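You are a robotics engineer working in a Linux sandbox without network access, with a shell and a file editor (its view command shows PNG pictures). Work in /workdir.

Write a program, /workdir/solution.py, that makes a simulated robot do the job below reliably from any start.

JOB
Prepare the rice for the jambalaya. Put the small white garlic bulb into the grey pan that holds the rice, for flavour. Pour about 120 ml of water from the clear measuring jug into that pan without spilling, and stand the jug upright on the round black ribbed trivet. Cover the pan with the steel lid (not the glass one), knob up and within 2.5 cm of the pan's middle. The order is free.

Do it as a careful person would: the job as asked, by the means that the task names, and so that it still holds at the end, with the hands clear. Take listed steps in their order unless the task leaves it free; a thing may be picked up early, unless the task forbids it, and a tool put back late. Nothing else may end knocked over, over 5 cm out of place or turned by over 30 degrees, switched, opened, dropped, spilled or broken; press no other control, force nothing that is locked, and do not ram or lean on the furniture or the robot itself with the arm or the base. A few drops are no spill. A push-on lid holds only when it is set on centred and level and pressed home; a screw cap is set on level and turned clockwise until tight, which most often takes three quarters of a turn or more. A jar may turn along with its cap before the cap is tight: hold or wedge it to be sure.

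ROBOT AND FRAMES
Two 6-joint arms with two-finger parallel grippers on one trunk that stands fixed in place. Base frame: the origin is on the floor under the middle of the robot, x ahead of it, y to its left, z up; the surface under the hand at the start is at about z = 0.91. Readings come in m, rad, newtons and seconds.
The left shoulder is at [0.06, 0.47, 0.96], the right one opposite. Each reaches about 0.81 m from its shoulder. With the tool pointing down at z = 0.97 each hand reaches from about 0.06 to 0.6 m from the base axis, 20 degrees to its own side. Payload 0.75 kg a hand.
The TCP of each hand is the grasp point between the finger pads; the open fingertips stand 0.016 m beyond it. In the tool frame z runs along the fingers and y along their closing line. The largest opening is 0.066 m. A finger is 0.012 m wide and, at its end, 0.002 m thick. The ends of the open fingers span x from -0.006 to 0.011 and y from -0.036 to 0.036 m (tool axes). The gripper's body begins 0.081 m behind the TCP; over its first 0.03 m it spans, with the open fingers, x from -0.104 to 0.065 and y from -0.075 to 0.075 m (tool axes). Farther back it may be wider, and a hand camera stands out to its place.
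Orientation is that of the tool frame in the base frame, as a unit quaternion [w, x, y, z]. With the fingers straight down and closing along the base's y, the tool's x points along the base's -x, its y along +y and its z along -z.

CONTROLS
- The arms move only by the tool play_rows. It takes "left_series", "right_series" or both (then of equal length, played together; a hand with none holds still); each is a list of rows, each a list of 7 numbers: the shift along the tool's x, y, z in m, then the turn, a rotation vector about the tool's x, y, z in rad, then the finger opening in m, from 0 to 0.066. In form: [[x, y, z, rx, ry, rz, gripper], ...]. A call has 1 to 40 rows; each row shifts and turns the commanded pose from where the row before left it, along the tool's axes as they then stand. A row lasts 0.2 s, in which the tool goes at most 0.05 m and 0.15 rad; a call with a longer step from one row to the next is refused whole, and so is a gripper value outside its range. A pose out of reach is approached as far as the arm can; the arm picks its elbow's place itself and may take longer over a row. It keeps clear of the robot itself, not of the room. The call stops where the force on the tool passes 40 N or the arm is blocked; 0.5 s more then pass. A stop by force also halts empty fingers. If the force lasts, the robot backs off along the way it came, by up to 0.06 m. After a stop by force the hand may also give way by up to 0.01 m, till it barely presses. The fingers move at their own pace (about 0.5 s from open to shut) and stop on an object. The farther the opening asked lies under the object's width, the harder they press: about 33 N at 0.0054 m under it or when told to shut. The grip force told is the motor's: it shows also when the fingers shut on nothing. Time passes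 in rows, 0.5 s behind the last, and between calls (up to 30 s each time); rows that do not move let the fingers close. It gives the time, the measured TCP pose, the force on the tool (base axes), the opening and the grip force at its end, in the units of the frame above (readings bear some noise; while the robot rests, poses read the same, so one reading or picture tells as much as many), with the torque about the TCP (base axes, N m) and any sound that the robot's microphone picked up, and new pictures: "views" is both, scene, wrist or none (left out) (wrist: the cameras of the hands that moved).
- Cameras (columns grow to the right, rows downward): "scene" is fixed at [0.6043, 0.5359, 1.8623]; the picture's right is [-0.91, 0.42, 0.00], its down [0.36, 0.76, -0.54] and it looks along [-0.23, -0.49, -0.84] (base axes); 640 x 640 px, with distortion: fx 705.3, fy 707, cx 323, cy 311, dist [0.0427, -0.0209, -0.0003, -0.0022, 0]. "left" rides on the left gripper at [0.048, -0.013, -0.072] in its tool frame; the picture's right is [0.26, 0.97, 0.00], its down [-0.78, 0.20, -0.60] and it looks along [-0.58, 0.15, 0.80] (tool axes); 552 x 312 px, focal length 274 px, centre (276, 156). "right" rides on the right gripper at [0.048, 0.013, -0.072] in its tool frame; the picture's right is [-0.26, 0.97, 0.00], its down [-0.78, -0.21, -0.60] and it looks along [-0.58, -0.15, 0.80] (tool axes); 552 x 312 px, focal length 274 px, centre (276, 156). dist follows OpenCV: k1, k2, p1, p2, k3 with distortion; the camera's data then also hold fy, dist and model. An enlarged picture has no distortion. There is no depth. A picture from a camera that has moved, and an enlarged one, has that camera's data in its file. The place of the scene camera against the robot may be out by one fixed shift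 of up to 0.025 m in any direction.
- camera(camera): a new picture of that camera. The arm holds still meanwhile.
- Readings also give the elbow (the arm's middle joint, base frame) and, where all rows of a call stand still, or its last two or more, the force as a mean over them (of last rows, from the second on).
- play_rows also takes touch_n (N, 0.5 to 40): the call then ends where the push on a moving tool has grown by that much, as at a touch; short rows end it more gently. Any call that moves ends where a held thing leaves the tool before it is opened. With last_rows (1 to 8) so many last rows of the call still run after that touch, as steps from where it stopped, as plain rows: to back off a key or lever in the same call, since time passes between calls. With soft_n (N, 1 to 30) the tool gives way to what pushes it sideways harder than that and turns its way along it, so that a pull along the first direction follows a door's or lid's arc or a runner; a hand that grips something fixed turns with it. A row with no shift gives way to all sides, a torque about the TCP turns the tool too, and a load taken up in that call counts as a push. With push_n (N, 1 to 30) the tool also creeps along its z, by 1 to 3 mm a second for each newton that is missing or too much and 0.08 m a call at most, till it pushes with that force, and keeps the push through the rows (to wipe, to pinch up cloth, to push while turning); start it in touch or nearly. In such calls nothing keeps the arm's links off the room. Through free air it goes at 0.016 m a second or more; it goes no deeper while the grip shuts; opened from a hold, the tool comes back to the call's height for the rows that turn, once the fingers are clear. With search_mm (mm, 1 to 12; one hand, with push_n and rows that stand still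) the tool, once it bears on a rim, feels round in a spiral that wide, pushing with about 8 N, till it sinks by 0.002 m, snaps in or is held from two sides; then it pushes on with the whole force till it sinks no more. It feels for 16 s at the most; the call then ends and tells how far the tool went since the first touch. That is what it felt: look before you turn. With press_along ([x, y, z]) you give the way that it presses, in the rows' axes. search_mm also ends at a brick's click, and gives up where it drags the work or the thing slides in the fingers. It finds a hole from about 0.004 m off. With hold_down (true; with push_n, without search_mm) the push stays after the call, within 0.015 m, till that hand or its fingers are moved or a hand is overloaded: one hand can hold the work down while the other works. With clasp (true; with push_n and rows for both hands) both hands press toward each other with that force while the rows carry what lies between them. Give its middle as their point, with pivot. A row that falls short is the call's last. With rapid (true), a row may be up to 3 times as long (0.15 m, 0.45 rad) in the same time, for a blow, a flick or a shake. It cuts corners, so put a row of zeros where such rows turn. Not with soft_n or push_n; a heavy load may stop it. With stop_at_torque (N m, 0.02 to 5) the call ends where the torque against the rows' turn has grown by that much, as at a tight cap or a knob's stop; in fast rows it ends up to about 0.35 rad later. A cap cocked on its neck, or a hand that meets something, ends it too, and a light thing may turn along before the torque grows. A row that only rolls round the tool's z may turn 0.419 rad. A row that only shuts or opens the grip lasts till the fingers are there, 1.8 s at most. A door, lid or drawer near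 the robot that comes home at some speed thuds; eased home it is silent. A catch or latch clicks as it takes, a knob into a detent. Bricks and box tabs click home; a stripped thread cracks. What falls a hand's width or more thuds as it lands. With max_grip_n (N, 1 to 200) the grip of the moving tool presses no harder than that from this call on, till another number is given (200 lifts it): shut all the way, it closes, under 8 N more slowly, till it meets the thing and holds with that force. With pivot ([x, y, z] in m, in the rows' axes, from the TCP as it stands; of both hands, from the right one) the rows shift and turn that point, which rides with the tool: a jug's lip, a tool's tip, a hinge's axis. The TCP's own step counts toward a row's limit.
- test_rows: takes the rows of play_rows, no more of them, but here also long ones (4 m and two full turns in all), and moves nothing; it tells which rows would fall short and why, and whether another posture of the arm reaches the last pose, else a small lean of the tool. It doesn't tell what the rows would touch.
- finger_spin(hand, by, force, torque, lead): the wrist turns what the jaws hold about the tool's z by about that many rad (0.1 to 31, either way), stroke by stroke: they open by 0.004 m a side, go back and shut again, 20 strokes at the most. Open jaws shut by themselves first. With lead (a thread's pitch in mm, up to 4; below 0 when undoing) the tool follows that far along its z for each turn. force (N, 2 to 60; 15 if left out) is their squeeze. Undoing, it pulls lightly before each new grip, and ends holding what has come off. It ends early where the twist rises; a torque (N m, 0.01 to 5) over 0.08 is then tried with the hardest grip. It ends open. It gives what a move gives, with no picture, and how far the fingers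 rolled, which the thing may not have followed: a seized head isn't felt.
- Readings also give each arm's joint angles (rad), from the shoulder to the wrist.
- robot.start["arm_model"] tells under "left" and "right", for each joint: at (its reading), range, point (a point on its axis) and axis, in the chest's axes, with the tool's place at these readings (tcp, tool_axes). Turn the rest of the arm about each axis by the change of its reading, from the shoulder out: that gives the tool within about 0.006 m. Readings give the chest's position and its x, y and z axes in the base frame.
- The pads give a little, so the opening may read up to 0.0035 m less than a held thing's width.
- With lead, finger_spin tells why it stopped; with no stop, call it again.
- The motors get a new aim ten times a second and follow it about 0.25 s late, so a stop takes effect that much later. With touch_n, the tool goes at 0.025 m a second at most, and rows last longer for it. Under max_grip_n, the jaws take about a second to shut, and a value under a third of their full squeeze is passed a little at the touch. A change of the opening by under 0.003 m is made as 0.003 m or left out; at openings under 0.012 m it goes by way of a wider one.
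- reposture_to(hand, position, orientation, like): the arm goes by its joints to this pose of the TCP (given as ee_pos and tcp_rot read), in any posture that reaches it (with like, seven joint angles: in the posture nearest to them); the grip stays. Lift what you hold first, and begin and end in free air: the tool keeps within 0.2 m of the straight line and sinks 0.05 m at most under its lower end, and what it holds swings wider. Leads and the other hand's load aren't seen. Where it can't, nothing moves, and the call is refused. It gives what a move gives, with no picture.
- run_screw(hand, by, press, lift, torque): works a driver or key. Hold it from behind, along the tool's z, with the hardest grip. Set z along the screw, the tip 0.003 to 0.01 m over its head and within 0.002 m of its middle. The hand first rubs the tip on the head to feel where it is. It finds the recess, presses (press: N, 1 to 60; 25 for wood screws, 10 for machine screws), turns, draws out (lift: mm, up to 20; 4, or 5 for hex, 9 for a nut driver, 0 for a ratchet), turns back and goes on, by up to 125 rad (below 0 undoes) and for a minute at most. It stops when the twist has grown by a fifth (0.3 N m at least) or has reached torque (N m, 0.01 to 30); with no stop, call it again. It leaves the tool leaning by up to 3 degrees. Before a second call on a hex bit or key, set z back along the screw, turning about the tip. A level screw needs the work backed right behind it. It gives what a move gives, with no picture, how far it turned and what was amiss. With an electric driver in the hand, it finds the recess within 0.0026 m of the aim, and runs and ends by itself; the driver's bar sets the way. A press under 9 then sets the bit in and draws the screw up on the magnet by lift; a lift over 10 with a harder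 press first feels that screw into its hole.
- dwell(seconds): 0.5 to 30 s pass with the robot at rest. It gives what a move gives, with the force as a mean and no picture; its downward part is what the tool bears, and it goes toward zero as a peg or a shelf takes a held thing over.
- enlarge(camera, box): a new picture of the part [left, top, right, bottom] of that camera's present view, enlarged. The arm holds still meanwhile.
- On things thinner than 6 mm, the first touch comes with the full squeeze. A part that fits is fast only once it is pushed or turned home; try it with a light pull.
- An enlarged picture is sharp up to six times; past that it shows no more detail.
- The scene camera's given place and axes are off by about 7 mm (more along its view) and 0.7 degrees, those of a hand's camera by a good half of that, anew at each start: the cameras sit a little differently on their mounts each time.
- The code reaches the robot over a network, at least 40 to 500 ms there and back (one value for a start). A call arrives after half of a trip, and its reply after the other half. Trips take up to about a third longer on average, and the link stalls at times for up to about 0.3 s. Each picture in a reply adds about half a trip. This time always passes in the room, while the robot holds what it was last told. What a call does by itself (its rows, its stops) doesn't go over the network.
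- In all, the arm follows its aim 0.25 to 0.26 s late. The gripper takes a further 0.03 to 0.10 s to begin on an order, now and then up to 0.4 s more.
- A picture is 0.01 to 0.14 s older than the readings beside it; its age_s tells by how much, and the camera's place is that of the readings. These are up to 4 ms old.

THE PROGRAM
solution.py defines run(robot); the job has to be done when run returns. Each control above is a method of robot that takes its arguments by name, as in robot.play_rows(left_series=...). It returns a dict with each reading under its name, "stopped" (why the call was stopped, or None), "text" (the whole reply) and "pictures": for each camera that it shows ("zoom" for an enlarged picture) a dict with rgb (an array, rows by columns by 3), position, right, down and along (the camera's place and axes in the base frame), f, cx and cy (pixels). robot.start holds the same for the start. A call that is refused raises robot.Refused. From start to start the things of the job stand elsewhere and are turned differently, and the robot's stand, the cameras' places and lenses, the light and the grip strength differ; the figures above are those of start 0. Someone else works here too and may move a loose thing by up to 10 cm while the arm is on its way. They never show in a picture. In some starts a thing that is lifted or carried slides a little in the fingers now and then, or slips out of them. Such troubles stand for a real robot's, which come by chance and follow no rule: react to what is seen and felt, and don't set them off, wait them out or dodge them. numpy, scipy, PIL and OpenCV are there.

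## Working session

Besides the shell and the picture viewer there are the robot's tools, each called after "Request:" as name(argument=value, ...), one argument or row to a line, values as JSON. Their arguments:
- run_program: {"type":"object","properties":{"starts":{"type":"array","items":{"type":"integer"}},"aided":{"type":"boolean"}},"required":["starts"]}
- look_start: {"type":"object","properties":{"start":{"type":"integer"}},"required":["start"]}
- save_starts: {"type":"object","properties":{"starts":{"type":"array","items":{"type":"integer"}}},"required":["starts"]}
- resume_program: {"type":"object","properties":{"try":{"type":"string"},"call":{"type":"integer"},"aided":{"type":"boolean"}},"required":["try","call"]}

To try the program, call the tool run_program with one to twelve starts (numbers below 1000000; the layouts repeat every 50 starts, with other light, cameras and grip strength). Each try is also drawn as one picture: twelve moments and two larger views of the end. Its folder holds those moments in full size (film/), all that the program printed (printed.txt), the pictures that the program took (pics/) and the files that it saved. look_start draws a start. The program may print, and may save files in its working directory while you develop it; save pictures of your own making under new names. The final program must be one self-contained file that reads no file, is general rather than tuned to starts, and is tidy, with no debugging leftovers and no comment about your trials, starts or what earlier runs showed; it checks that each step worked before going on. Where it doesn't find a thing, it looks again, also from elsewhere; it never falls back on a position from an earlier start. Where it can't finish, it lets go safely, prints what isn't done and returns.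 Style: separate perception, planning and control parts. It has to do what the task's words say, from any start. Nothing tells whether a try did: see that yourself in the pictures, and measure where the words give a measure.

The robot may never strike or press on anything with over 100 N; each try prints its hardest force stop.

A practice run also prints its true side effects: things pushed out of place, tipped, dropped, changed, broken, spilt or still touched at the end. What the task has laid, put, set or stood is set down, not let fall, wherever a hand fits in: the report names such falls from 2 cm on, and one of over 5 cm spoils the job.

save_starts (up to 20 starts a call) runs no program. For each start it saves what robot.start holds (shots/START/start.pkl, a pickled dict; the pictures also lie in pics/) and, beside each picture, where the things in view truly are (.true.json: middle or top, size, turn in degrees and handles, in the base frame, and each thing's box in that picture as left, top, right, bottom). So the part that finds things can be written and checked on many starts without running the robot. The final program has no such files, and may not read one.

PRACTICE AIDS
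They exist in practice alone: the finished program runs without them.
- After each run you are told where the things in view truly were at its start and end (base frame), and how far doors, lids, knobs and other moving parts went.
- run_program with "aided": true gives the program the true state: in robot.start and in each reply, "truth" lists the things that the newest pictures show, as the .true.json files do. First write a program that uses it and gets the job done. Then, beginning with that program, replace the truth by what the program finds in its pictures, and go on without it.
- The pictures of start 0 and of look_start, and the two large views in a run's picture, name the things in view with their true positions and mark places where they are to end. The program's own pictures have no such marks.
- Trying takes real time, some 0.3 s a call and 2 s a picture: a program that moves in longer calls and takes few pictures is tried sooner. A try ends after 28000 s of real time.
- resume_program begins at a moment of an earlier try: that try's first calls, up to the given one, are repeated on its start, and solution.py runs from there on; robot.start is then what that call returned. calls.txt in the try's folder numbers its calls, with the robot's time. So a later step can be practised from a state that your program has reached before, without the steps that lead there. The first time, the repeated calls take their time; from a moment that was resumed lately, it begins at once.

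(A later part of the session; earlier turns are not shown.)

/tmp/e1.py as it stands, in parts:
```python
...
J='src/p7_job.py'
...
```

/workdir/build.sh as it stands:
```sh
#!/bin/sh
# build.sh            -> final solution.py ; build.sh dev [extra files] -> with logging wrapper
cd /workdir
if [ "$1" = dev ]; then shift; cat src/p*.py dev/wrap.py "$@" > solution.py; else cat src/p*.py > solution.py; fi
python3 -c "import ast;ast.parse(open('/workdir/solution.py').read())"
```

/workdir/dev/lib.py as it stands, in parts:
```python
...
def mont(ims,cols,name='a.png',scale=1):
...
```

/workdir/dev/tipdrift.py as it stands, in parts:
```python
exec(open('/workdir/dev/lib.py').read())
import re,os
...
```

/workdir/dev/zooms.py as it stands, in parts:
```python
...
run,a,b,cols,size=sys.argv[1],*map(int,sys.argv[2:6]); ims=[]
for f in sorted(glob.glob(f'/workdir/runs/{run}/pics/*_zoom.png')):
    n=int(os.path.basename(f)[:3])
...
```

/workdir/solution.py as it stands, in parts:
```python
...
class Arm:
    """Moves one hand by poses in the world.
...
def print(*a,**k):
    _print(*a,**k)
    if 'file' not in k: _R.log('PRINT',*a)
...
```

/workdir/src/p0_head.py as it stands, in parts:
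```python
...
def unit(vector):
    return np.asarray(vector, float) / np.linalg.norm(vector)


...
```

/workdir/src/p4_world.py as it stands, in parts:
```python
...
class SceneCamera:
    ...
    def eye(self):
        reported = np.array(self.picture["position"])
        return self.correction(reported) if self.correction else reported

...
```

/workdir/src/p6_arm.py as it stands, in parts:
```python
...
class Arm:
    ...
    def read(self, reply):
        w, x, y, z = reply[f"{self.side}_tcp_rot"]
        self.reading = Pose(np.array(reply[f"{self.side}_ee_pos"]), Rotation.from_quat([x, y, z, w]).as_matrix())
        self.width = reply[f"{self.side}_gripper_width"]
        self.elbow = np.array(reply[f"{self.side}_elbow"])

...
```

View /workdir/pics/a.png

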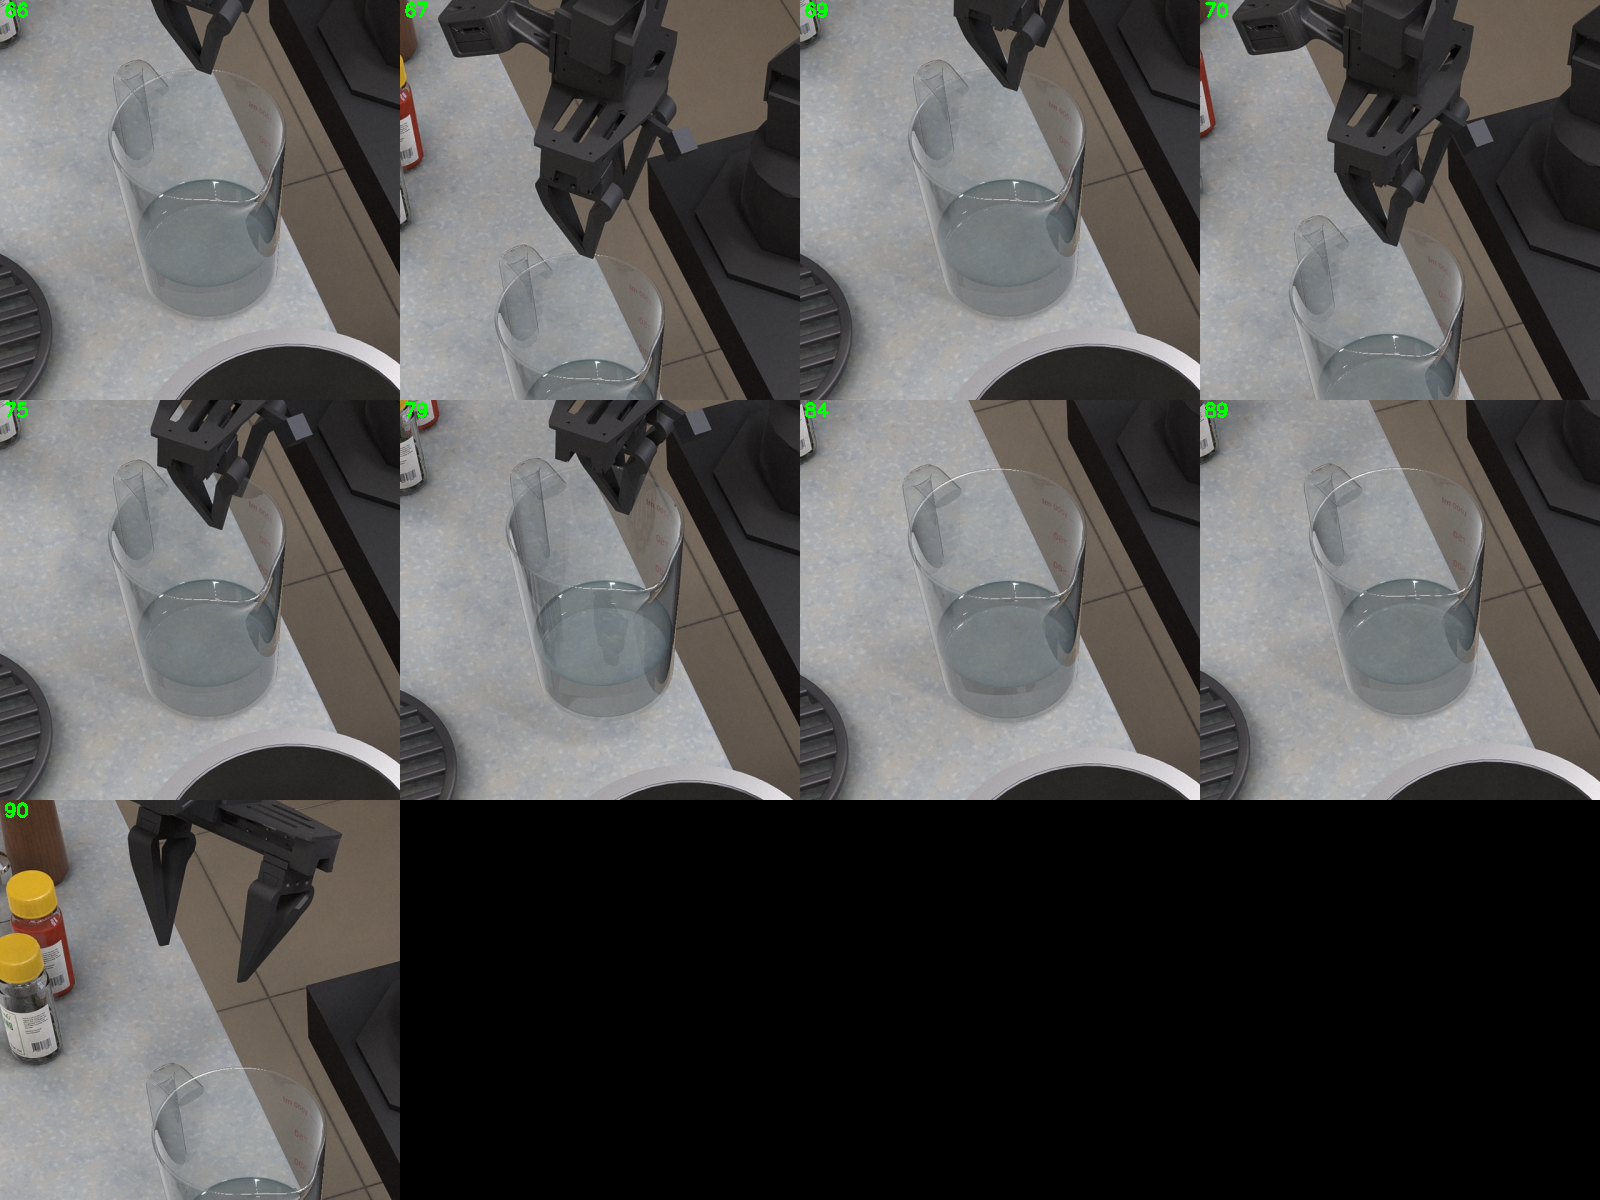

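```bash
cd /workdir && ./build.sh && awk 'length>120' solution.py; python3 -m pyflakes solution.py 2>&1 | head; cp solution.py dev/final_v3.py
```

```text
python3.13: No module named pyflakes
```

Request:
run_program(
  starts=[224,225,226,227,228,229,230,231,232,233,234,235],
)

```text
start 224: the program ran to its end; ended at 328 s after 137 calls; force stops 0; side effects: none; picture: runs/038_start224/film.png
truly, at the start (base frame, m): garlic bulb middle [0.39, 0.192, 0.936], turned 160.0 degrees; rice pan middle [0.406, -0.029, 0.962], turned 4.0 degrees; measuring jug middle [0.34, -0.302, 0.982], turned -100.0 degrees; trivet top [0.582, -0.319, 0.928], turned -2.0 degrees; steel lid middle [0.566, 0.294, 0.937], turned 25.0 degrees; rice pan rim top [0.406, -0.029, 1.014], turned 4.0 degrees; lid middle [0.44, -0.58, 1.004], turned 90.0 degrees; oregano jar middle [0.44, -0.58, 0.96], turned 90.0 degrees; paprika jar middle [0.41, -0.65, 0.96], turned 90.0 degrees; salt shaker middle [0.43, -0.72, 0.954], turned 90.0 degrees; pepper mill middle [0.38, -0.8, 1.0], turned 90.0 degrees; trivet middle [0.582, -0.319, 0.919], turned -2.0 degrees; onion middle [0.4, 0.84, 0.949], turned 90.0 degrees
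truly, at the end (base frame, m): rice pan middle [0.403, -0.023, 0.962], turned 4.0 degrees; measuring jug middle [0.577, -0.329, 1.0], turned -133.0 degrees; trivet top [0.582, -0.319, 0.928], turned -2.0 degrees; steel lid middle [0.404, -0.024, 1.035], turned 15.0 degrees; rice pan rim top [0.403, -0.023, 1.014], turned 4.0 degrees; lid middle [0.41, -0.65, 1.004], turned 90.0 degrees; lid middle [0.44, -0.58, 1.004], turned 90.0 degrees; paprika jar middle [0.41, -0.65, 0.96], turned 90.0 degrees; oregano jar middle [0.44, -0.58, 0.96], turned 90.0 degrees; pepper mill middle [0.38, -0.8, 1.0], turned 90.0 degrees; salt shaker middle [0.43, -0.72, 0.954], turned 90.0 degrees; hot sauce bottle middle [0.4, -0.9, 1.001], turned 90.0 degrees; onion middle [0.4, 0.84, 0.949], turned 90.0 degrees
truly, parts that move: heat dial turns from 0 (shut) to 180 (open) degrees: 0 at the start, 0 to 0 on the way, 0 at the end; kitchen timer's dial turns from 0 (shut) to 355 (open) degrees: 0 at the start, 0 to 0 on the way, 0 at the end
Water poured into the pan: 113 ml
Done.

start 225: the program ran to its end; ended at 453 s after 162 calls; force stops 0; side effects: none; picture: runs/038_start225/film.png
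truly, at the start (base frame, m): garlic bulb middle [0.404, 0.242, 0.936], turned -170.0 degrees; rice pan middle [0.449, 0.021, 0.962], turned 6.0 degrees; measuring jug middle [0.433, -0.242, 0.982], turned 109.0 degrees; trivet top [0.625, -0.247, 0.928], turned 179.0 degrees; steel lid middle [0.725, 0.305, 0.937], turned 15.0 degrees; rice pan rim top [0.449, 0.021, 1.014], turned 6.0 degrees; lid middle [0.49, -0.53, 1.004], turned 90.0 degrees; lid middle [0.46, -0.6, 1.004], turned 90.0 degrees; oregano jar middle [0.49, -0.53, 0.96], turned 90.0 degrees; paprika jar middle [0.46, -0.6, 0.96], turned 90.0 degrees; pepper mill middle [0.43, -0.75, 1.0], turned 90.0 degrees; hot sauce bottle middle [0.45, -0.85, 1.001], turned 90.0 degrees
truly, at the end (base frame, m): rice pan middle [0.449, 0.02, 0.962], turned 7.0 degrees; measuring jug middle [0.617, -0.24, 1.0], turned 155.0 degrees; steel lid middle [0.451, 0.02, 1.035], turned -22.0 degrees; rice pan rim top [0.449, 0.02, 1.014], turned 7.0 degrees; lid middle [0.46, -0.6, 1.004], turned 90.0 degrees; lid middle [0.49, -0.53, 1.004], turned 90.0 degrees; paprika jar middle [0.46, -0.6, 0.96], turned 90.0 degrees; oregano jar middle [0.49, -0.53, 0.96], turned 90.0 degrees; salt shaker middle [0.48, -0.67, 0.954], turned 90.0 degrees; hot sauce bottle middle [0.45, -0.85, 1.001], turned 90.0 degrees
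truly, parts that move: heat dial turns from 0 (shut) to 180 (open) degrees: 0 at the start, 0 to 0 on the way, 0 at the end; kitchen timer's dial turns from 0 (shut) to 355 (open) degrees: 0 at the start, 0 to 0 on the way, 0 at the end
Water poured into the pan: 120 ml
Done.

start 226: the program ran to its end; ended at 426 s after 161 calls; force stops 0; side effects: garlic bulb was let fall 3 cm into its place; picture: runs/038_start226/film.png
truly, at the start (base frame, m): garlic bulb middle [0.365, 0.214, 0.936], turned 26.0 degrees; rice pan middle [0.437, -0.101, 0.962], turned -13.0 degrees; measuring jug middle [0.37, -0.36, 0.982], turned -137.0 degrees; trivet top [0.59, -0.34, 0.928], turned 90.0 degrees; steel lid middle [0.704, 0.093, 0.937], turned 180.0 degrees; rice pan rim top [0.437, -0.101, 1.014], turned -13.0 degrees; lid middle [0.44, -0.63, 1.004], turned 90.0 degrees; oregano jar middle [0.44, -0.63, 0.96], turned 90.0 degrees; lid middle [0.41, -0.7, 1.004], turned 90.0 degrees; paprika jar middle [0.41, -0.7, 0.96], turned 90.0 degrees; salt shaker middle [0.43, -0.77, 0.954], turned 90.0 degrees; trivet middle [0.59, -0.34, 0.919], turned 90.0 degrees; onion middle [0.4, 0.79, 0.949], turned 90.0 degrees; pepper mill middle [0.38, -0.85, 1.0], turned 90.0 degrees
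truly, at the end (base frame, m): rice pan middle [0.437, -0.093, 0.962], turned -18.0 degrees; measuring jug middle [0.587, -0.348, 1.0], turned -132.0 degrees; trivet top [0.59, -0.34, 0.928], turned 90.0 degrees; steel lid middle [0.438, -0.092, 1.035], turned 144.0 degrees; rice pan rim top [0.437, -0.093, 1.014], turned -18.0 degrees; lid middle [0.44, -0.63, 1.004], turned 90.0 degrees; lid middle [0.41, -0.7, 1.004], turned 90.0 degrees; oregano jar middle [0.44, -0.63, 0.96], turned 90.0 degrees; paprika jar middle [0.41, -0.7, 0.96], turned 90.0 degrees; salt shaker middle [0.43, -0.77, 0.954], turned 90.0 degrees; pepper mill middle [0.38, -0.85, 1.0], turned 90.0 degrees; hot sauce bottle middle [0.4, -0.95, 1.001], turned 90.0 degrees
truly, parts that move: heat dial turns from 0 (shut) to 180 (open) degrees: 0 at the start, 0 to 0 on the way, 0 at the end; kitchen timer's dial turns from 0 (shut) to 355 (open) degrees: 0 at the start, 0 to 0 on the way, 0 at the end
Water poured into the pan: 115 ml
Done.

start 227: the program ran to its end; ended at 481 s after 155 calls; force stops 0; side effects: garlic bulb was let fall 2 cm into its place; picture: runs/038_start227/film.png
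truly, at the start (base frame, m): garlic bulb middle [0.473, 0.257, 0.936], turned 131.0 degrees; rice pan middle [0.599, 0.013, 0.962], turned -170.0 degrees; measuring jug middle [0.496, -0.243, 0.982], turned 71.0 degrees; trivet top [0.69, -0.24, 0.928], turned 90.0 degrees; steel lid middle [0.66, 0.27, 0.937], turned 76.0 degrees; rice pan rim top [0.599, 0.013, 1.014], turned -170.0 degrees; lid middle [0.51, -0.6, 1.004], turned 90.0 degrees; lid middle [0.54, -0.53, 1.004], turned 90.0 degrees; paprika jar middle [0.51, -0.6, 0.96], turned 90.0 degrees; oregano jar middle [0.54, -0.53, 0.96], turned 90.0 degrees; salt shaker middle [0.53, -0.67, 0.954], turned 90.0 degrees; pepper mill middle [0.48, -0.75, 1.0], turned 90.0 degrees
truly, at the end (base frame, m): rice pan middle [0.598, 0.013, 0.962], turned -171.0 degrees; measuring jug middle [0.678, -0.237, 1.0], turned 143.0 degrees; steel lid middle [0.598, 0.014, 1.035], turned 52.0 degrees; rice pan rim top [0.598, 0.013, 1.014], turned -171.0 degrees; lid middle [0.51, -0.6, 1.004], turned 90.0 degrees; pepper mill middle [0.48, -0.75, 1.0], turned 90.0 degrees; paprika jar middle [0.51, -0.6, 0.96], turned 90.0 degrees; salt shaker middle [0.53, -0.67, 0.954], turned 90.0 degrees; hot sauce bottle middle [0.5, -0.85, 1.001], turned 90.0 degrees
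truly, parts that move: heat dial turns from 0 (shut) to 180 (open) degrees: 0 at the start, 0 to 0 on the way, 0 at the end; kitchen timer's dial turns from 0 (shut) to 355 (open) degrees: 0 at the start, 0 to 0 on the way, 0 at the end
Water poured into the pan: 116 ml
Done.

start 228: the program ran to its end; ended at 451 s after 183 calls; force stops 0; side effects: none; picture: runs/038_start228/film.png
truly, at the start (base frame, m): garlic bulb middle [0.372, 0.314, 0.936], turned -158.0 degrees; rice pan middle [0.437, 0.067, 0.962], turned 21.0 degrees; measuring jug middle [0.39, -0.27, 0.982], turned -103.0 degrees; trivet top [0.625, -0.261, 0.928], turned -90.0 degrees; steel lid middle [0.672, 0.246, 0.937], turned -179.0 degrees; rice pan rim top [0.437, 0.067, 1.014], turned 21.0 degrees; lid middle [0.49, -0.53, 1.004], turned 90.0 degrees; lid middle [0.46, -0.6, 1.004], turned 90.0 degrees; oregano jar middle [0.49, -0.53, 0.96], turned 90.0 degrees; paprika jar middle [0.46, -0.6, 0.96], turned 90.0 degrees; salt shaker middle [0.48, -0.67, 0.954], turned 90.0 degrees; pepper mill middle [0.43, -0.75, 1.0], turned 90.0 degrees; hot sauce bottle middle [0.45, -0.85, 1.001], turned 90.0 degrees
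truly, at the end (base frame, m): rice pan middle [0.439, 0.067, 0.962], turned 20.0 degrees; measuring jug middle [0.618, -0.274, 1.0], turned -120.0 degrees; steel lid middle [0.438, 0.068, 1.035], turned 153.0 degrees; rice pan rim top [0.439, 0.067, 1.014], turned 20.0 degrees; lid middle [0.46, -0.6, 1.004], turned 90.0 degrees; lid middle [0.49, -0.53, 1.004], turned 90.0 degrees; paprika jar middle [0.46, -0.6, 0.96], turned 90.0 degrees; pepper mill middle [0.43, -0.75, 1.0], turned 90.0 degrees; oregano jar middle [0.49, -0.53, 0.96], turned 90.0 degrees; salt shaker middle [0.48, -0.67, 0.954], turned 90.0 degrees; lid middle [0.45, -0.85, 1.087], turned 90.0 degrees; hot sauce bottle middle [0.45, -0.85, 1.001], turned 90.0 degrees
truly, parts that move: heat dial turns from 0 (shut) to 180 (open) degrees: 0 at the start, 0 to 0 on the way, 0 at the end; kitchen timer's dial turns from 0 (shut) to 355 (open) degrees: 0 at the start, 0 to 0 on the way, 0 at the end
Water poured into the pan: 122 ml
Trying again, because the steel lid slipped out of the fingers.
Done.

start 229: the program ran to its end; ended at 445 s after 168 calls; force stops 0; side effects: none; picture: runs/038_start229/film.png
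truly, at the start (base frame, m): garlic bulb middle [0.35, 0.091, 0.936], turned -167.0 degrees; rice pan middle [0.502, 0.02, 0.962], turned -4.0 degrees; measuring jug middle [0.356, -0.19, 0.982], turned 163.0 degrees; trivet top [0.59, -0.24, 0.928], turned 90.0 degrees; steel lid middle [0.595, 0.297, 0.937], turned -63.0 degrees; rice pan rim top [0.502, 0.02, 1.014], turned -4.0 degrees; lid middle [0.44, -0.53, 1.004], turned 90.0 degrees; lid middle [0.41, -0.6, 1.004], turned 90.0 degrees; oregano jar middle [0.44, -0.53, 0.96], turned 90.0 degrees; paprika jar middle [0.41, -0.6, 0.96], turned 90.0 degrees; salt shaker middle [0.43, -0.67, 0.954], turned 90.0 degrees; pepper mill middle [0.38, -0.75, 1.0], turned 90.0 degrees; hot sauce bottle middle [0.4, -0.85, 1.001], turned 90.0 degrees; trivet middle [0.59, -0.24, 0.919], turned 90.0 degrees
truly, at the end (base frame, m): rice pan middle [0.499, 0.03, 0.962], turned -2.0 degrees; measuring jug middle [0.579, -0.235, 1.0], turned 153.0 degrees; trivet top [0.59, -0.24, 0.928], turned 90.0 degrees; steel lid middle [0.497, 0.032, 1.035], turned -71.0 degrees; rice pan rim top [0.499, 0.03, 1.014], turned -2.0 degrees; lid middle [0.41, -0.6, 1.004], turned 90.0 degrees; lid middle [0.44, -0.53, 1.004], turned 90.0 degrees; paprika jar middle [0.41, -0.6, 0.96], turned 90.0 degrees; pepper mill middle [0.38, -0.75, 1.0], turned 90.0 degrees; oregano jar middle [0.44, -0.53, 0.96], turned 90.0 degrees; salt shaker middle [0.43, -0.67, 0.954], turned 90.0 degrees; lid middle [0.4, -0.85, 1.087], turned 90.0 degrees; onion middle [0.4, 0.89, 0.949], turned 90.0 degrees
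truly, parts that move: kitchen timer's dial turns from 0 (shut) to 355 (open) degrees: 0 at the start, 0 to 0 on the way, 0 at the end
Water poured into the pan: 123 ml
Done.

start 230: the program ran to its end; ended at 641 s after 198 calls; force stops 0; side effects: none; picture: runs/038_start230/film.png
truly, at the start (base frame, m): garlic bulb middle [0.433, 0.356, 0.936], turned 53.0 degrees; rice pan middle [0.517, 0.081, 0.962], turned -62.0 degrees; measuring jug middle [0.41, -0.17, 0.982], turned 149.0 degrees; trivet top [0.624, -0.281, 0.928], turned -88.0 degrees; steel lid middle [0.595, 0.332, 0.937], turned 76.0 degrees; rice pan rim top [0.517, 0.081, 1.014], turned -62.0 degrees; lid middle [0.46, -0.55, 1.004], turned 90.0 degrees; lid middle [0.49, -0.48, 1.004], turned 90.0 degrees; paprika jar middle [0.46, -0.55, 0.96], turned 90.0 degrees; oregano jar middle [0.49, -0.48, 0.96], turned 90.0 degrees; salt shaker middle [0.48, -0.62, 0.954], turned 90.0 degrees; pepper mill middle [0.43, -0.7, 1.0], turned 90.0 degrees; lid middle [0.45, -0.8, 1.087], turned 90.0 degrees; hot sauce bottle middle [0.45, -0.8, 1.001], turned 90.0 degrees; trivet middle [0.624, -0.281, 0.919], turned -88.0 degrees
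truly, at the end (base frame, m): rice pan middle [0.518, 0.085, 0.962], turned -67.0 degrees; measuring jug middle [0.619, -0.294, 1.0], turned -123.0 degrees; trivet top [0.624, -0.281, 0.928], turned -88.0 degrees; steel lid middle [0.517, 0.083, 1.035], turned 45.0 degrees; rice pan rim top [0.518, 0.085, 1.014], turned -67.0 degrees; lid middle [0.46, -0.55, 1.004], turned 90.0 degrees; lid middle [0.49, -0.48, 1.004], turned 90.0 degrees; pepper mill middle [0.43, -0.7, 1.0], turned 90.0 degrees; paprika jar middle [0.46, -0.55, 0.96], turned 90.0 degrees; oregano jar middle [0.49, -0.48, 0.96], turned 90.0 degrees; salt shaker middle [0.48, -0.62, 0.954], turned 90.0 degrees; hot sauce bottle middle [0.45, -0.8, 1.001], turned 90.0 degrees
truly, parts that move: heat dial turns from 0 (shut) to 180 (open) degrees: 0 at the start, 0 to 0 on the way, 0 at the end; kitchen timer's dial turns from 0 (shut) to 355 (open) degrees: 0 at the start, 0 to 0 on the way, 0 at the end
Water poured into the pan: 113 ml
Done.

start 231: the program ran to its end; ended at 432 s after 153 calls; force stops 0; side effects: none; picture: runs/038_start231/film.png
truly, at the start (base frame, m): garlic bulb middle [0.398, 0.251, 0.936], turned 41.0 degrees; rice pan middle [0.49, -0.055, 0.962], turned -83.0 degrees; measuring jug middle [0.403, -0.297, 0.982], turned -82.0 degrees; trivet top [0.58, -0.291, 0.928], turned -2.0 degrees; steel lid middle [0.695, 0.233, 0.937], turned 46.0 degrees; rice pan rim top [0.49, -0.055, 1.014], turned -83.0 degrees; lid middle [0.44, -0.58, 1.004], turned 90.0 degrees; oregano jar middle [0.44, -0.58, 0.96], turned 90.0 degrees; paprika jar middle [0.41, -0.65, 0.96], turned 90.0 degrees; salt shaker middle [0.43, -0.72, 0.954],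 turned 90.0 degrees; pepper mill middle [0.38, -0.8, 1.0], turned 90.0 degrees; trivet middle [0.58, -0.291, 0.919], turned -2.0 degrees; onion middle [0.4, 0.84, 0.949], turned 90.0 degrees
truly, at the end (base frame, m): rice pan middle [0.494, -0.047, 0.962], turned -89.0 degrees; measuring jug middle [0.582, -0.301, 1.0], turned -120.0 degrees; steel lid middle [0.494, -0.047, 1.035], turned -2.0 degrees; rice pan rim top [0.494, -0.047, 1.014], turned -89.0 degrees; lid middle [0.41, -0.65, 1.004], turned 90.0 degrees; lid middle [0.44, -0.58, 1.004], turned 90.0 degrees; paprika jar middle [0.41, -0.65, 0.96], turned 90.0 degrees; oregano jar middle [0.44, -0.58, 0.96], turned 90.0 degrees; pepper mill middle [0.38, -0.8, 1.0], turned 90.0 degrees; hot sauce bottle middle [0.4, -0.9, 1.001], turned 90.0 degrees
truly, parts that move: heat dial turns from 0 (shut) to 180 (open) degrees: 0 at the start, 0 to 0 on the way, 0 at the end; kitchen timer's dial turns from 0 (shut) to 355 (open) degrees: 0 at the start, 0 to 0 on the way, 0 at the end
Water poured into the pan: 125 ml
Done.

start 232: the program ran to its end; ended at 456 s after 171 calls; force stops 0; side effects: none; picture: runs/038_start232/film.png
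truly, at the start (base frame, m): garlic bulb middle [0.37, 0.238, 0.936], turned -131.0 degrees; rice pan middle [0.402, 0.026, 0.962], turned -5.0 degrees; measuring jug middle [0.357, -0.167, 0.982], turned -8.0 degrees; trivet top [0.579, -0.273, 0.928], turned -3.0 degrees; steel lid middle [0.654, 0.348, 0.937], turned 158.0 degrees; rice pan rim top [0.402, 0.026, 1.014], turned -5.0 degrees; lid middle [0.44, -0.53, 1.004], turned 90.0 degrees; lid middle [0.41, -0.6, 1.004], turned 90.0 degrees; oregano jar middle [0.44, -0.53, 0.96], turned 90.0 degrees; paprika jar middle [0.41, -0.6, 0.96], turned 90.0 degrees; salt shaker middle [0.43, -0.67, 0.954], turned 90.0 degrees; pepper mill middle [0.38, -0.75, 1.0], turned 90.0 degrees; trivet middle [0.579, -0.273, 0.919], turned -3.0 degrees; hot sauce bottle middle [0.4, -0.85, 1.001], turned 90.0 degrees
truly, at the end (base frame, m): rice pan middle [0.404, 0.026, 0.962], turned -5.0 degrees; measuring jug middle [0.592, -0.286, 1.0], turned -49.0 degrees; trivet top [0.579, -0.273, 0.928], turned -3.0 degrees; steel lid middle [0.406, 0.025, 1.035], turned 123.0 degrees; rice pan rim top [0.404, 0.026, 1.014], turned -5.0 degrees; lid middle [0.41, -0.6, 1.004], turned 90.0 degrees; lid middle [0.44, -0.53, 1.004], turned 90.0 degrees; paprika jar middle [0.41, -0.6, 0.96], turned 90.0 degrees; pepper mill middle [0.38, -0.75, 1.0], turned 90.0 degrees; oregano jar middle [0.44, -0.53, 0.96], turned 90.0 degrees; salt shaker middle [0.43, -0.67, 0.954], turned 90.0 degrees; lid middle [0.4, -0.85, 1.087], turned 90.0 degrees; hot sauce bottle middle [0.4, -0.85, 1.001], turned 90.0 degrees
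truly, parts that move: heat dial turns from 0 (shut) to 180 (open) degrees: 0 at the start, 0 to 0 on the way, 0 at the end; kitchen timer's dial turns from 0 (shut) to 355 (open) degrees: 0 at the start, 0 to 0 on the way, 0 at the end
Water poured into the pan: 120 ml
Trying again, because the steel lid is not where it was.
Done.

start 233: the program ran to its end; ended at 421 s after 172 calls; force stops 0; side effects: none; picture: runs/038_start233/film.png
truly, at the start (base frame, m): garlic bulb middle [0.432, 0.201, 0.936], turned -161.0 degrees; rice pan middle [0.4, -0.028, 0.962], turned 87.0 degrees; measuring jug middle [0.392, -0.275, 0.982], turned -70.0 degrees; trivet top [0.59, -0.24, 0.928], turned 90.0 degrees; steel lid middle [0.606, 0.242, 0.937], turned 102.0 degrees; rice pan rim top [0.4, -0.028, 1.014], turned 87.0 degrees; lid middle [0.44, -0.53, 1.004], turned 90.0 degrees; lid middle [0.41, -0.6, 1.004], turned 90.0 degrees; oregano jar middle [0.44, -0.53, 0.96], turned 90.0 degrees; paprika jar middle [0.41, -0.6, 0.96], turned 90.0 degrees; salt shaker middle [0.43, -0.67, 0.954], turned 90.0 degrees; pepper mill middle [0.38, -0.75, 1.0], turned 90.0 degrees; lid middle [0.4, -0.85, 1.087], turned 90.0 degrees; hot sauce bottle middle [0.4, -0.85, 1.001], turned 90.0 degrees; trivet middle [0.59, -0.24, 0.919], turned 90.0 degrees
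truly, at the end (base frame, m): rice pan middle [0.401, -0.026, 0.962], turned 87.0 degrees; measuring jug middle [0.587, -0.254, 1.0], turned -106.0 degrees; steel lid middle [0.408, -0.02, 1.04], turned 69.0 degrees; rice pan rim top [0.401, -0.026, 1.014], turned 87.0 degrees; lid middle [0.41, -0.6, 1.004], turned 90.0 degrees; lid middle [0.44, -0.53, 1.004], turned 90.0 degrees; paprika jar middle [0.41, -0.6, 0.96], turned 90.0 degrees; pepper mill middle [0.38, -0.75, 1.0], turned 90.0 degrees; oregano jar middle [0.44, -0.53, 0.96], turned 90.0 degrees; salt shaker middle [0.43, -0.67, 0.954], turned 90.0 degrees; lid middle [0.4, -0.85, 1.087], turned 90.0 degrees; hot sauce bottle middle [0.4, -0.85, 1.001], turned 90.0 degrees
truly, parts that move: heat dial turns from 0 (shut) to 180 (open) degrees: 0 at the start, 0 to 0 on the way, 0 at the end; kitchen timer's dial turns from 0 (shut) to 355 (open) degrees: 0 at the start, 0 to 0 on the way, 0 at the end
Trying again, because the garlic slipped out of the fingers.
Water poured into the pan: 128 ml
Done.

start 234: the program ran to its end; ended at 596 s after 201 calls; force stops 0; side effects: none; picture: runs/038_start234/film.png
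truly, at the start (base frame, m): garlic bulb middle [0.468, 0.205, 0.936], turned -67.0 degrees; rice pan middle [0.542, 0.002, 0.962], turned 164.0 degrees; measuring jug middle [0.359, -0.277, 0.982], turned -90.0 degrees; trivet top [0.557, -0.317, 0.928], turned 98.0 degrees; steel lid middle [0.669, 0.279, 0.937], turned -156.0 degrees; rice pan rim top [0.542, 0.002, 1.014], turned 164.0 degrees; lid middle [0.44, -0.53, 1.004], turned 90.0 degrees; lid middle [0.41, -0.6, 1.004], turned 90.0 degrees; oregano jar middle [0.44, -0.53, 0.96], turned 90.0 degrees; paprika jar middle [0.41, -0.6, 0.96], turned 90.0 degrees; pepper mill middle [0.38, -0.75, 1.0], turned 90.0 degrees; trivet middle [0.557, -0.317, 0.919], turned 98.0 degrees; hot sauce bottle middle [0.4, -0.85, 1.001], turned 90.0 degrees
truly, at the end (base frame, m): rice pan middle [0.544, 0.0, 0.962], turned 164.0 degrees; measuring jug middle [0.55, -0.33, 1.0], turned -119.0 degrees; trivet top [0.557, -0.317, 0.928], turned 98.0 degrees; steel lid middle [0.545, -0.001, 1.035], turned 156.0 degrees; rice pan rim top [0.544, 0.0, 1.014], turned 164.0 degrees; lid middle [0.41, -0.6, 1.004], turned 90.0 degrees; pepper mill middle [0.38, -0.75, 1.0], turned 90.0 degrees; paprika jar middle [0.41, -0.6, 0.96], turned 90.0 degrees; salt shaker middle [0.43, -0.67, 0.954], turned 90.0 degrees; hot sauce bottle middle [0.4, -0.85, 1.001], turned 90.0 degrees
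truly, parts that move: heat dial turns from 0 (shut) to 180 (open) degrees: 0 at the start, 0 to 0 on the way, 0 at the end; kitchen timer's dial turns from 0 (shut) to 355 (open) degrees: 0 at the start, 0 to 0 on the way, 0 at the end
Water poured into the pan: 124 ml
Done.

start 235: the program ran to its end; ended at 406 s after 155 calls; force stops 0; side effects: none; picture: runs/038_start235/film.png
truly, at the start (base frame, m): garlic bulb middle [0.372, 0.145, 0.936], turned -98.0 degrees; rice pan middle [0.396, -0.018, 0.962], turned 3.0 degrees; measuring jug middle [0.381, -0.245, 0.982], turned -38.0 degrees; trivet top [0.59, -0.29, 0.928], turned 90.0 degrees; steel lid middle [0.631, 0.07, 0.937], turned -15.0 degrees; rice pan rim top [0.396, -0.018, 1.014], turned 3.0 degrees; lid middle [0.44, -0.58, 1.004], turned 90.0 degrees; lid middle [0.41, -0.65, 1.004], turned 90.0 degrees; oregano jar middle [0.44, -0.58, 0.96], turned 90.0 degrees; paprika jar middle [0.41, -0.65, 0.96], turned 90.0 degrees; salt shaker middle [0.43, -0.72, 0.954], turned 90.0 degrees; pepper mill middle [0.38, -0.8, 1.0], turned 90.0 degrees; trivet middle [0.59, -0.29, 0.919], turned 90.0 degrees; onion middle [0.4, 0.84, 0.949], turned 90.0 degrees; lid middle [0.4, -0.9, 1.087], turned 90.0 degrees
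truly, at the end (base frame, m): rice pan middle [0.396, -0.018, 0.962], turned 3.0 degrees; measuring jug middle [0.582, -0.3, 1.0], turned -132.0 degrees; trivet top [0.59, -0.29, 0.928], turned 90.0 degrees; steel lid middle [0.396, -0.023, 1.039], turned -38.0 degrees; rice pan rim top [0.396, -0.018, 1.014], turned 3.0 degrees; lid middle [0.41, -0.65, 1.004], turned 90.0 degrees; lid middle [0.44, -0.58, 1.004], turned 90.0 degrees; paprika jar middle [0.41, -0.65, 0.96], turned 90.0 degrees; oregano jar middle [0.44, -0.58, 0.96], turned 90.0 degrees; pepper mill middle [0.38, -0.8, 1.0], turned 90.0 degrees; salt shaker middle [0.43, -0.72, 0.954], turned 90.0 degrees; lid middle [0.4, -0.9, 1.087], turned 90.0 degrees; hot sauce bottle middle [0.4, -0.9, 1.001], turned 90.0 degrees
truly, parts that move: kitchen timer's dial turns from 0 (shut) to 355 (open) degrees: 0 at the start, 0 to 0 on the way, 0 at the end
Water poured into the pan: 124 ml
Done.
```

```bash
cd /workdir && cat > dev/verify.py <<'EOF'
exec(open('/workdir/dev/lib.py').read())
import os
ims=[]
for d in sorted(glob.glob(f'/workdir/runs/{sys.argv[1]}_*'))[int(sys.argv[2]):int(sys.argv[3])]:
    zs=sorted(glob.glob(d+'/pics/*_zoom.png')); J=[json.load(open(z[:-3]+'json')) for z in zs]
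    def aim(j):
        j=j.get('camera',j); a=np.array(j['along'])+np.array(j['right'])*(320-j['cx'])/j['f']+np.array(j['down'])*(320-j['cy'])/j['f']; return unit(a)
    A=[aim(j) for j in J]
    pan=[i for i in range(len(zs)) if np.degrees(np.arccos(np.clip(A[i]@A[-1],-1,1)))<4.5]
    # the last run of pan-centred pictures begins with the open pan, just before the lid comes
    k=len(pan)-1
    while k>0 and pan[k]-pan[k-1]==1: k-=1
    first=pan[k]
    far=[i for i in range(first) if np.degrees(np.arccos(np.clip(A[i]@A[-1],-1,1)))>4.5]
    # the jug on the trivet: last picture on the jug's side of the pan
    side=np.array(J[-1].get('camera',J[-1])['position'])
    def y_at(i): return (side+A[i]*(1.0-side[2])/A[i][2])[1]
    jug=[i for i in far if y_at(i)<y_at(len(zs)-1)-0.1][-1]
    for i in (first,jug,len(zs)-1):
        im=cv2.resize(cv2.imread(zs[i]),(270,270),interpolation=cv2.INTER_AREA); cv2.putText(im,d[-3:]+' '+os.path.basename(zs[i])[:3],(4,16),0,0.6,(0,255,0),2); ims.append(im)
mont(ims,6)
EOF
python3 dev/verify.py 038 0 12
```

```text
(no output)
```

View /workdir/pics/a.png

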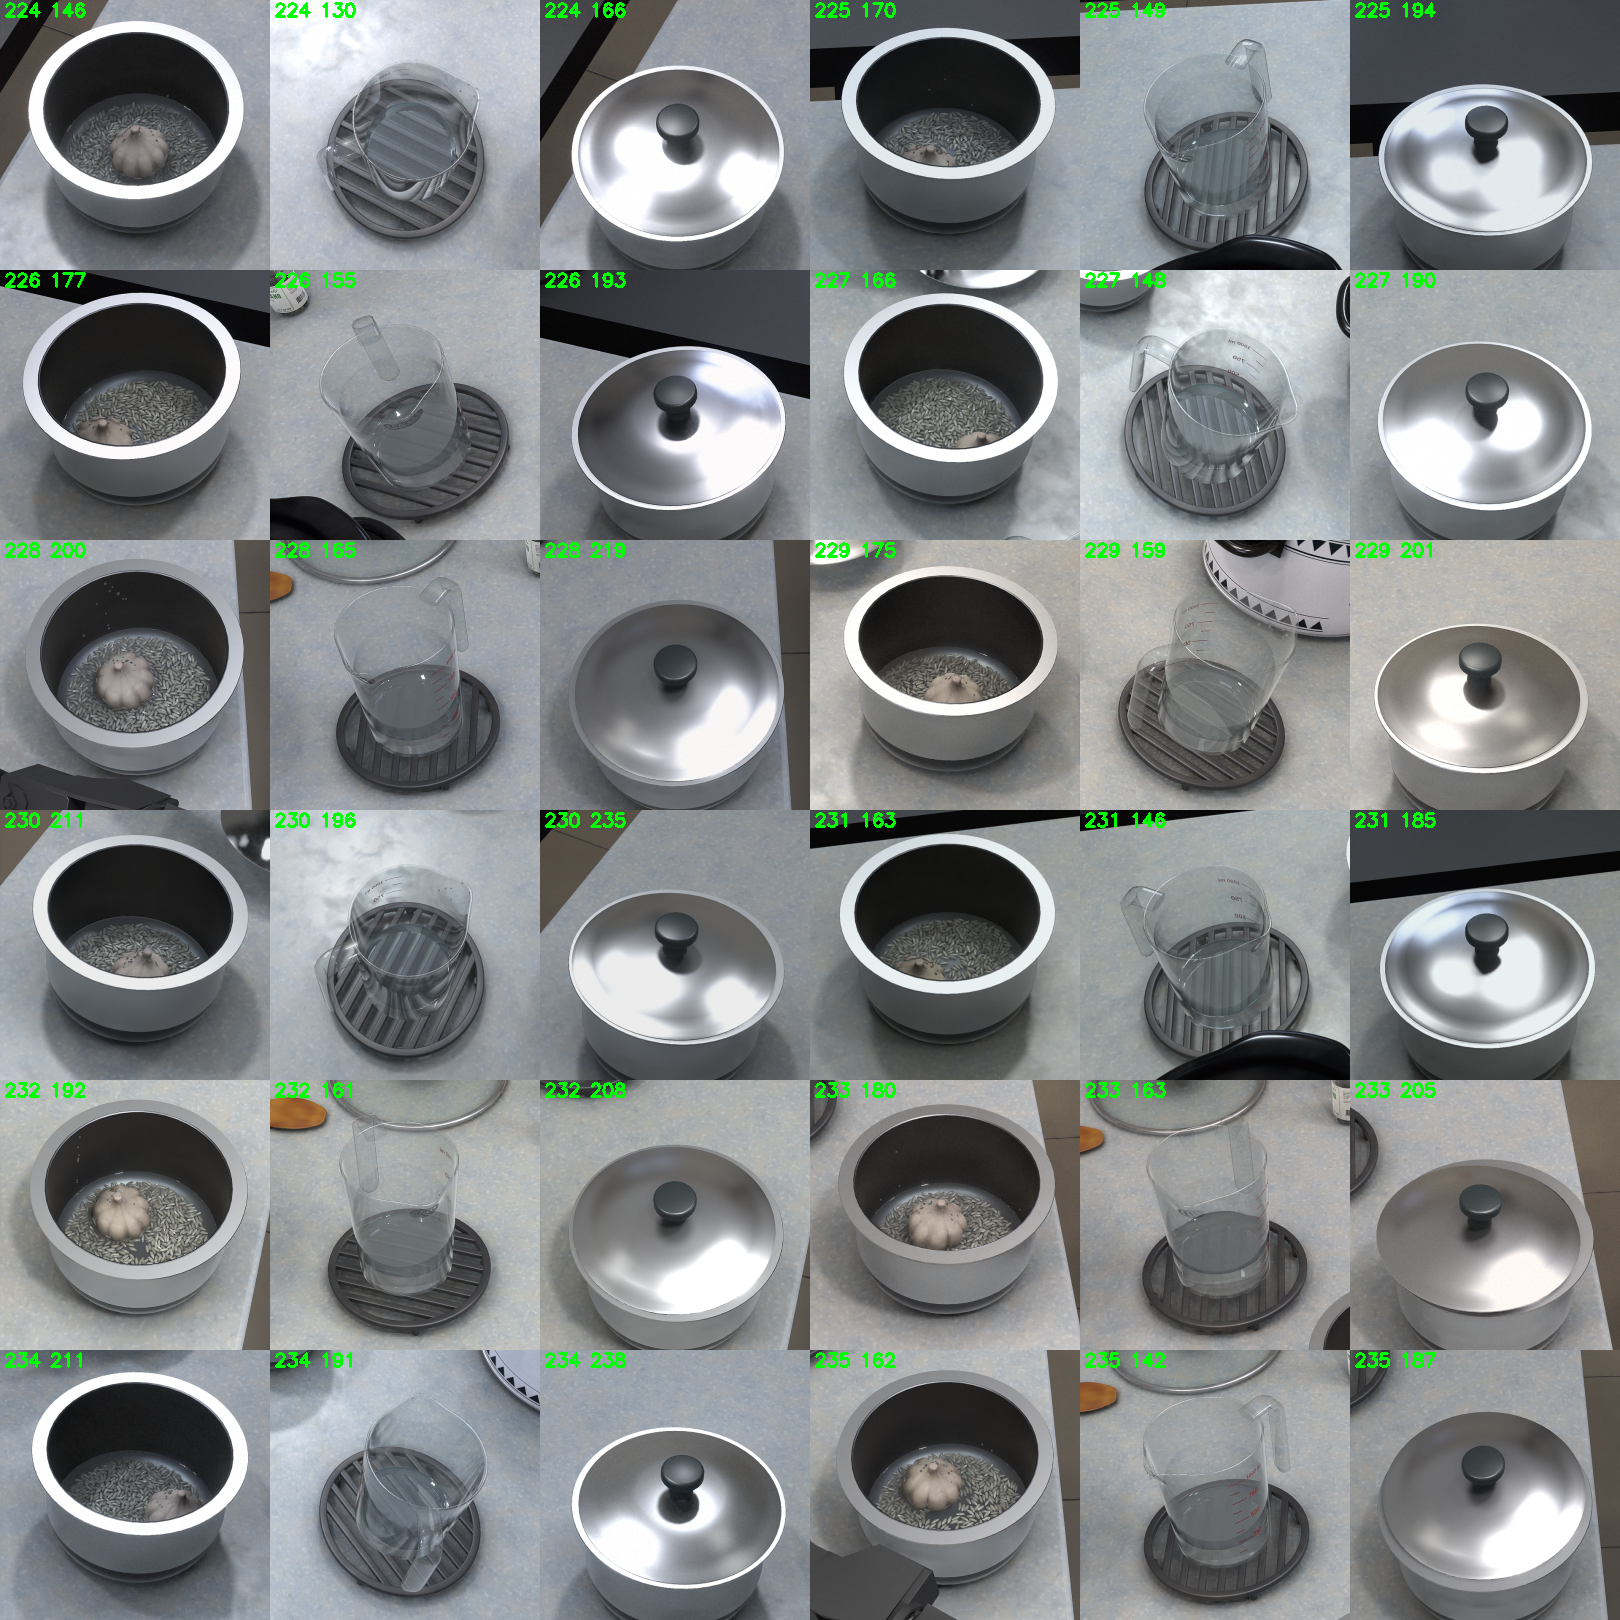

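```bash
cd /workdir && cmp solution.py runs/038_start235/solution.py && cmp solution.py dev/final_v3.py && echo same && wc -l solution.py && grep -nE "truth|pickle|open\(|imwrite|TODO|debug|trial|run [0-9]|start [0-9]" solution.py; awk 'length>120' solution.py; python3 - <<'EOF'
import ast,re,collections,numpy as np
src=open('/workdir/solution.py').read(); t=ast.parse(src)
names=[n.name for n in ast.walk(t) if isinstance(n,(ast.FunctionDef,ast.ClassDef))]+[x.id for n in t.body if isinstance(n,ast.Assign) for x in ast.walk(n.targets[0]) if isinstance(x,ast.Name)]
print('unused:',[n for n in set(names) if len(re.findall(r'\b'+n+r'\b',src))<2 and not n.startswith('__')])
pan0=[(.406,-.029),(.449,.021),(.437,-.101),(.599,.013),(.437,.067),(.502,.02),(.517,.081),(.49,-.055),(.402,.026),(.4,-.028),(.542,.002),(.396,-.018)]
pan=[(.403,-.023),(.449,.02),(.437,-.093),(.598,.013),(.439,.067),(.499,.03),(.518,.085),(.494,-.047),(.404,.026),(.401,-.026),(.544,0),(.396,-.018)]
lid=[(.404,-.024),(.451,.02),(.438,-.092),(.598,.014),(.438,.068),(.497,.032),(.517,.083),(.494,-.047),(.406,.025),(.408,-.02),(.545,-.001),(.396,-.023)]
print('lid off mm',(1000*np.linalg.norm(np.subtract(lid,pan),axis=1)).round()); print('pan moved mm',(1000*np.linalg.norm(np.subtract(pan0,pan),axis=1)).round())
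EOF
```

```text
same
2386 solution.py
unused: ['run']
lid off mm [1. 2. 1. 1. 1. 3. 2. 0. 2. 9. 1. 5.]
pan moved mm [ 7.  1.  8.  1.  2. 10.  4.  9.  2.  2.  3.  0.]
```

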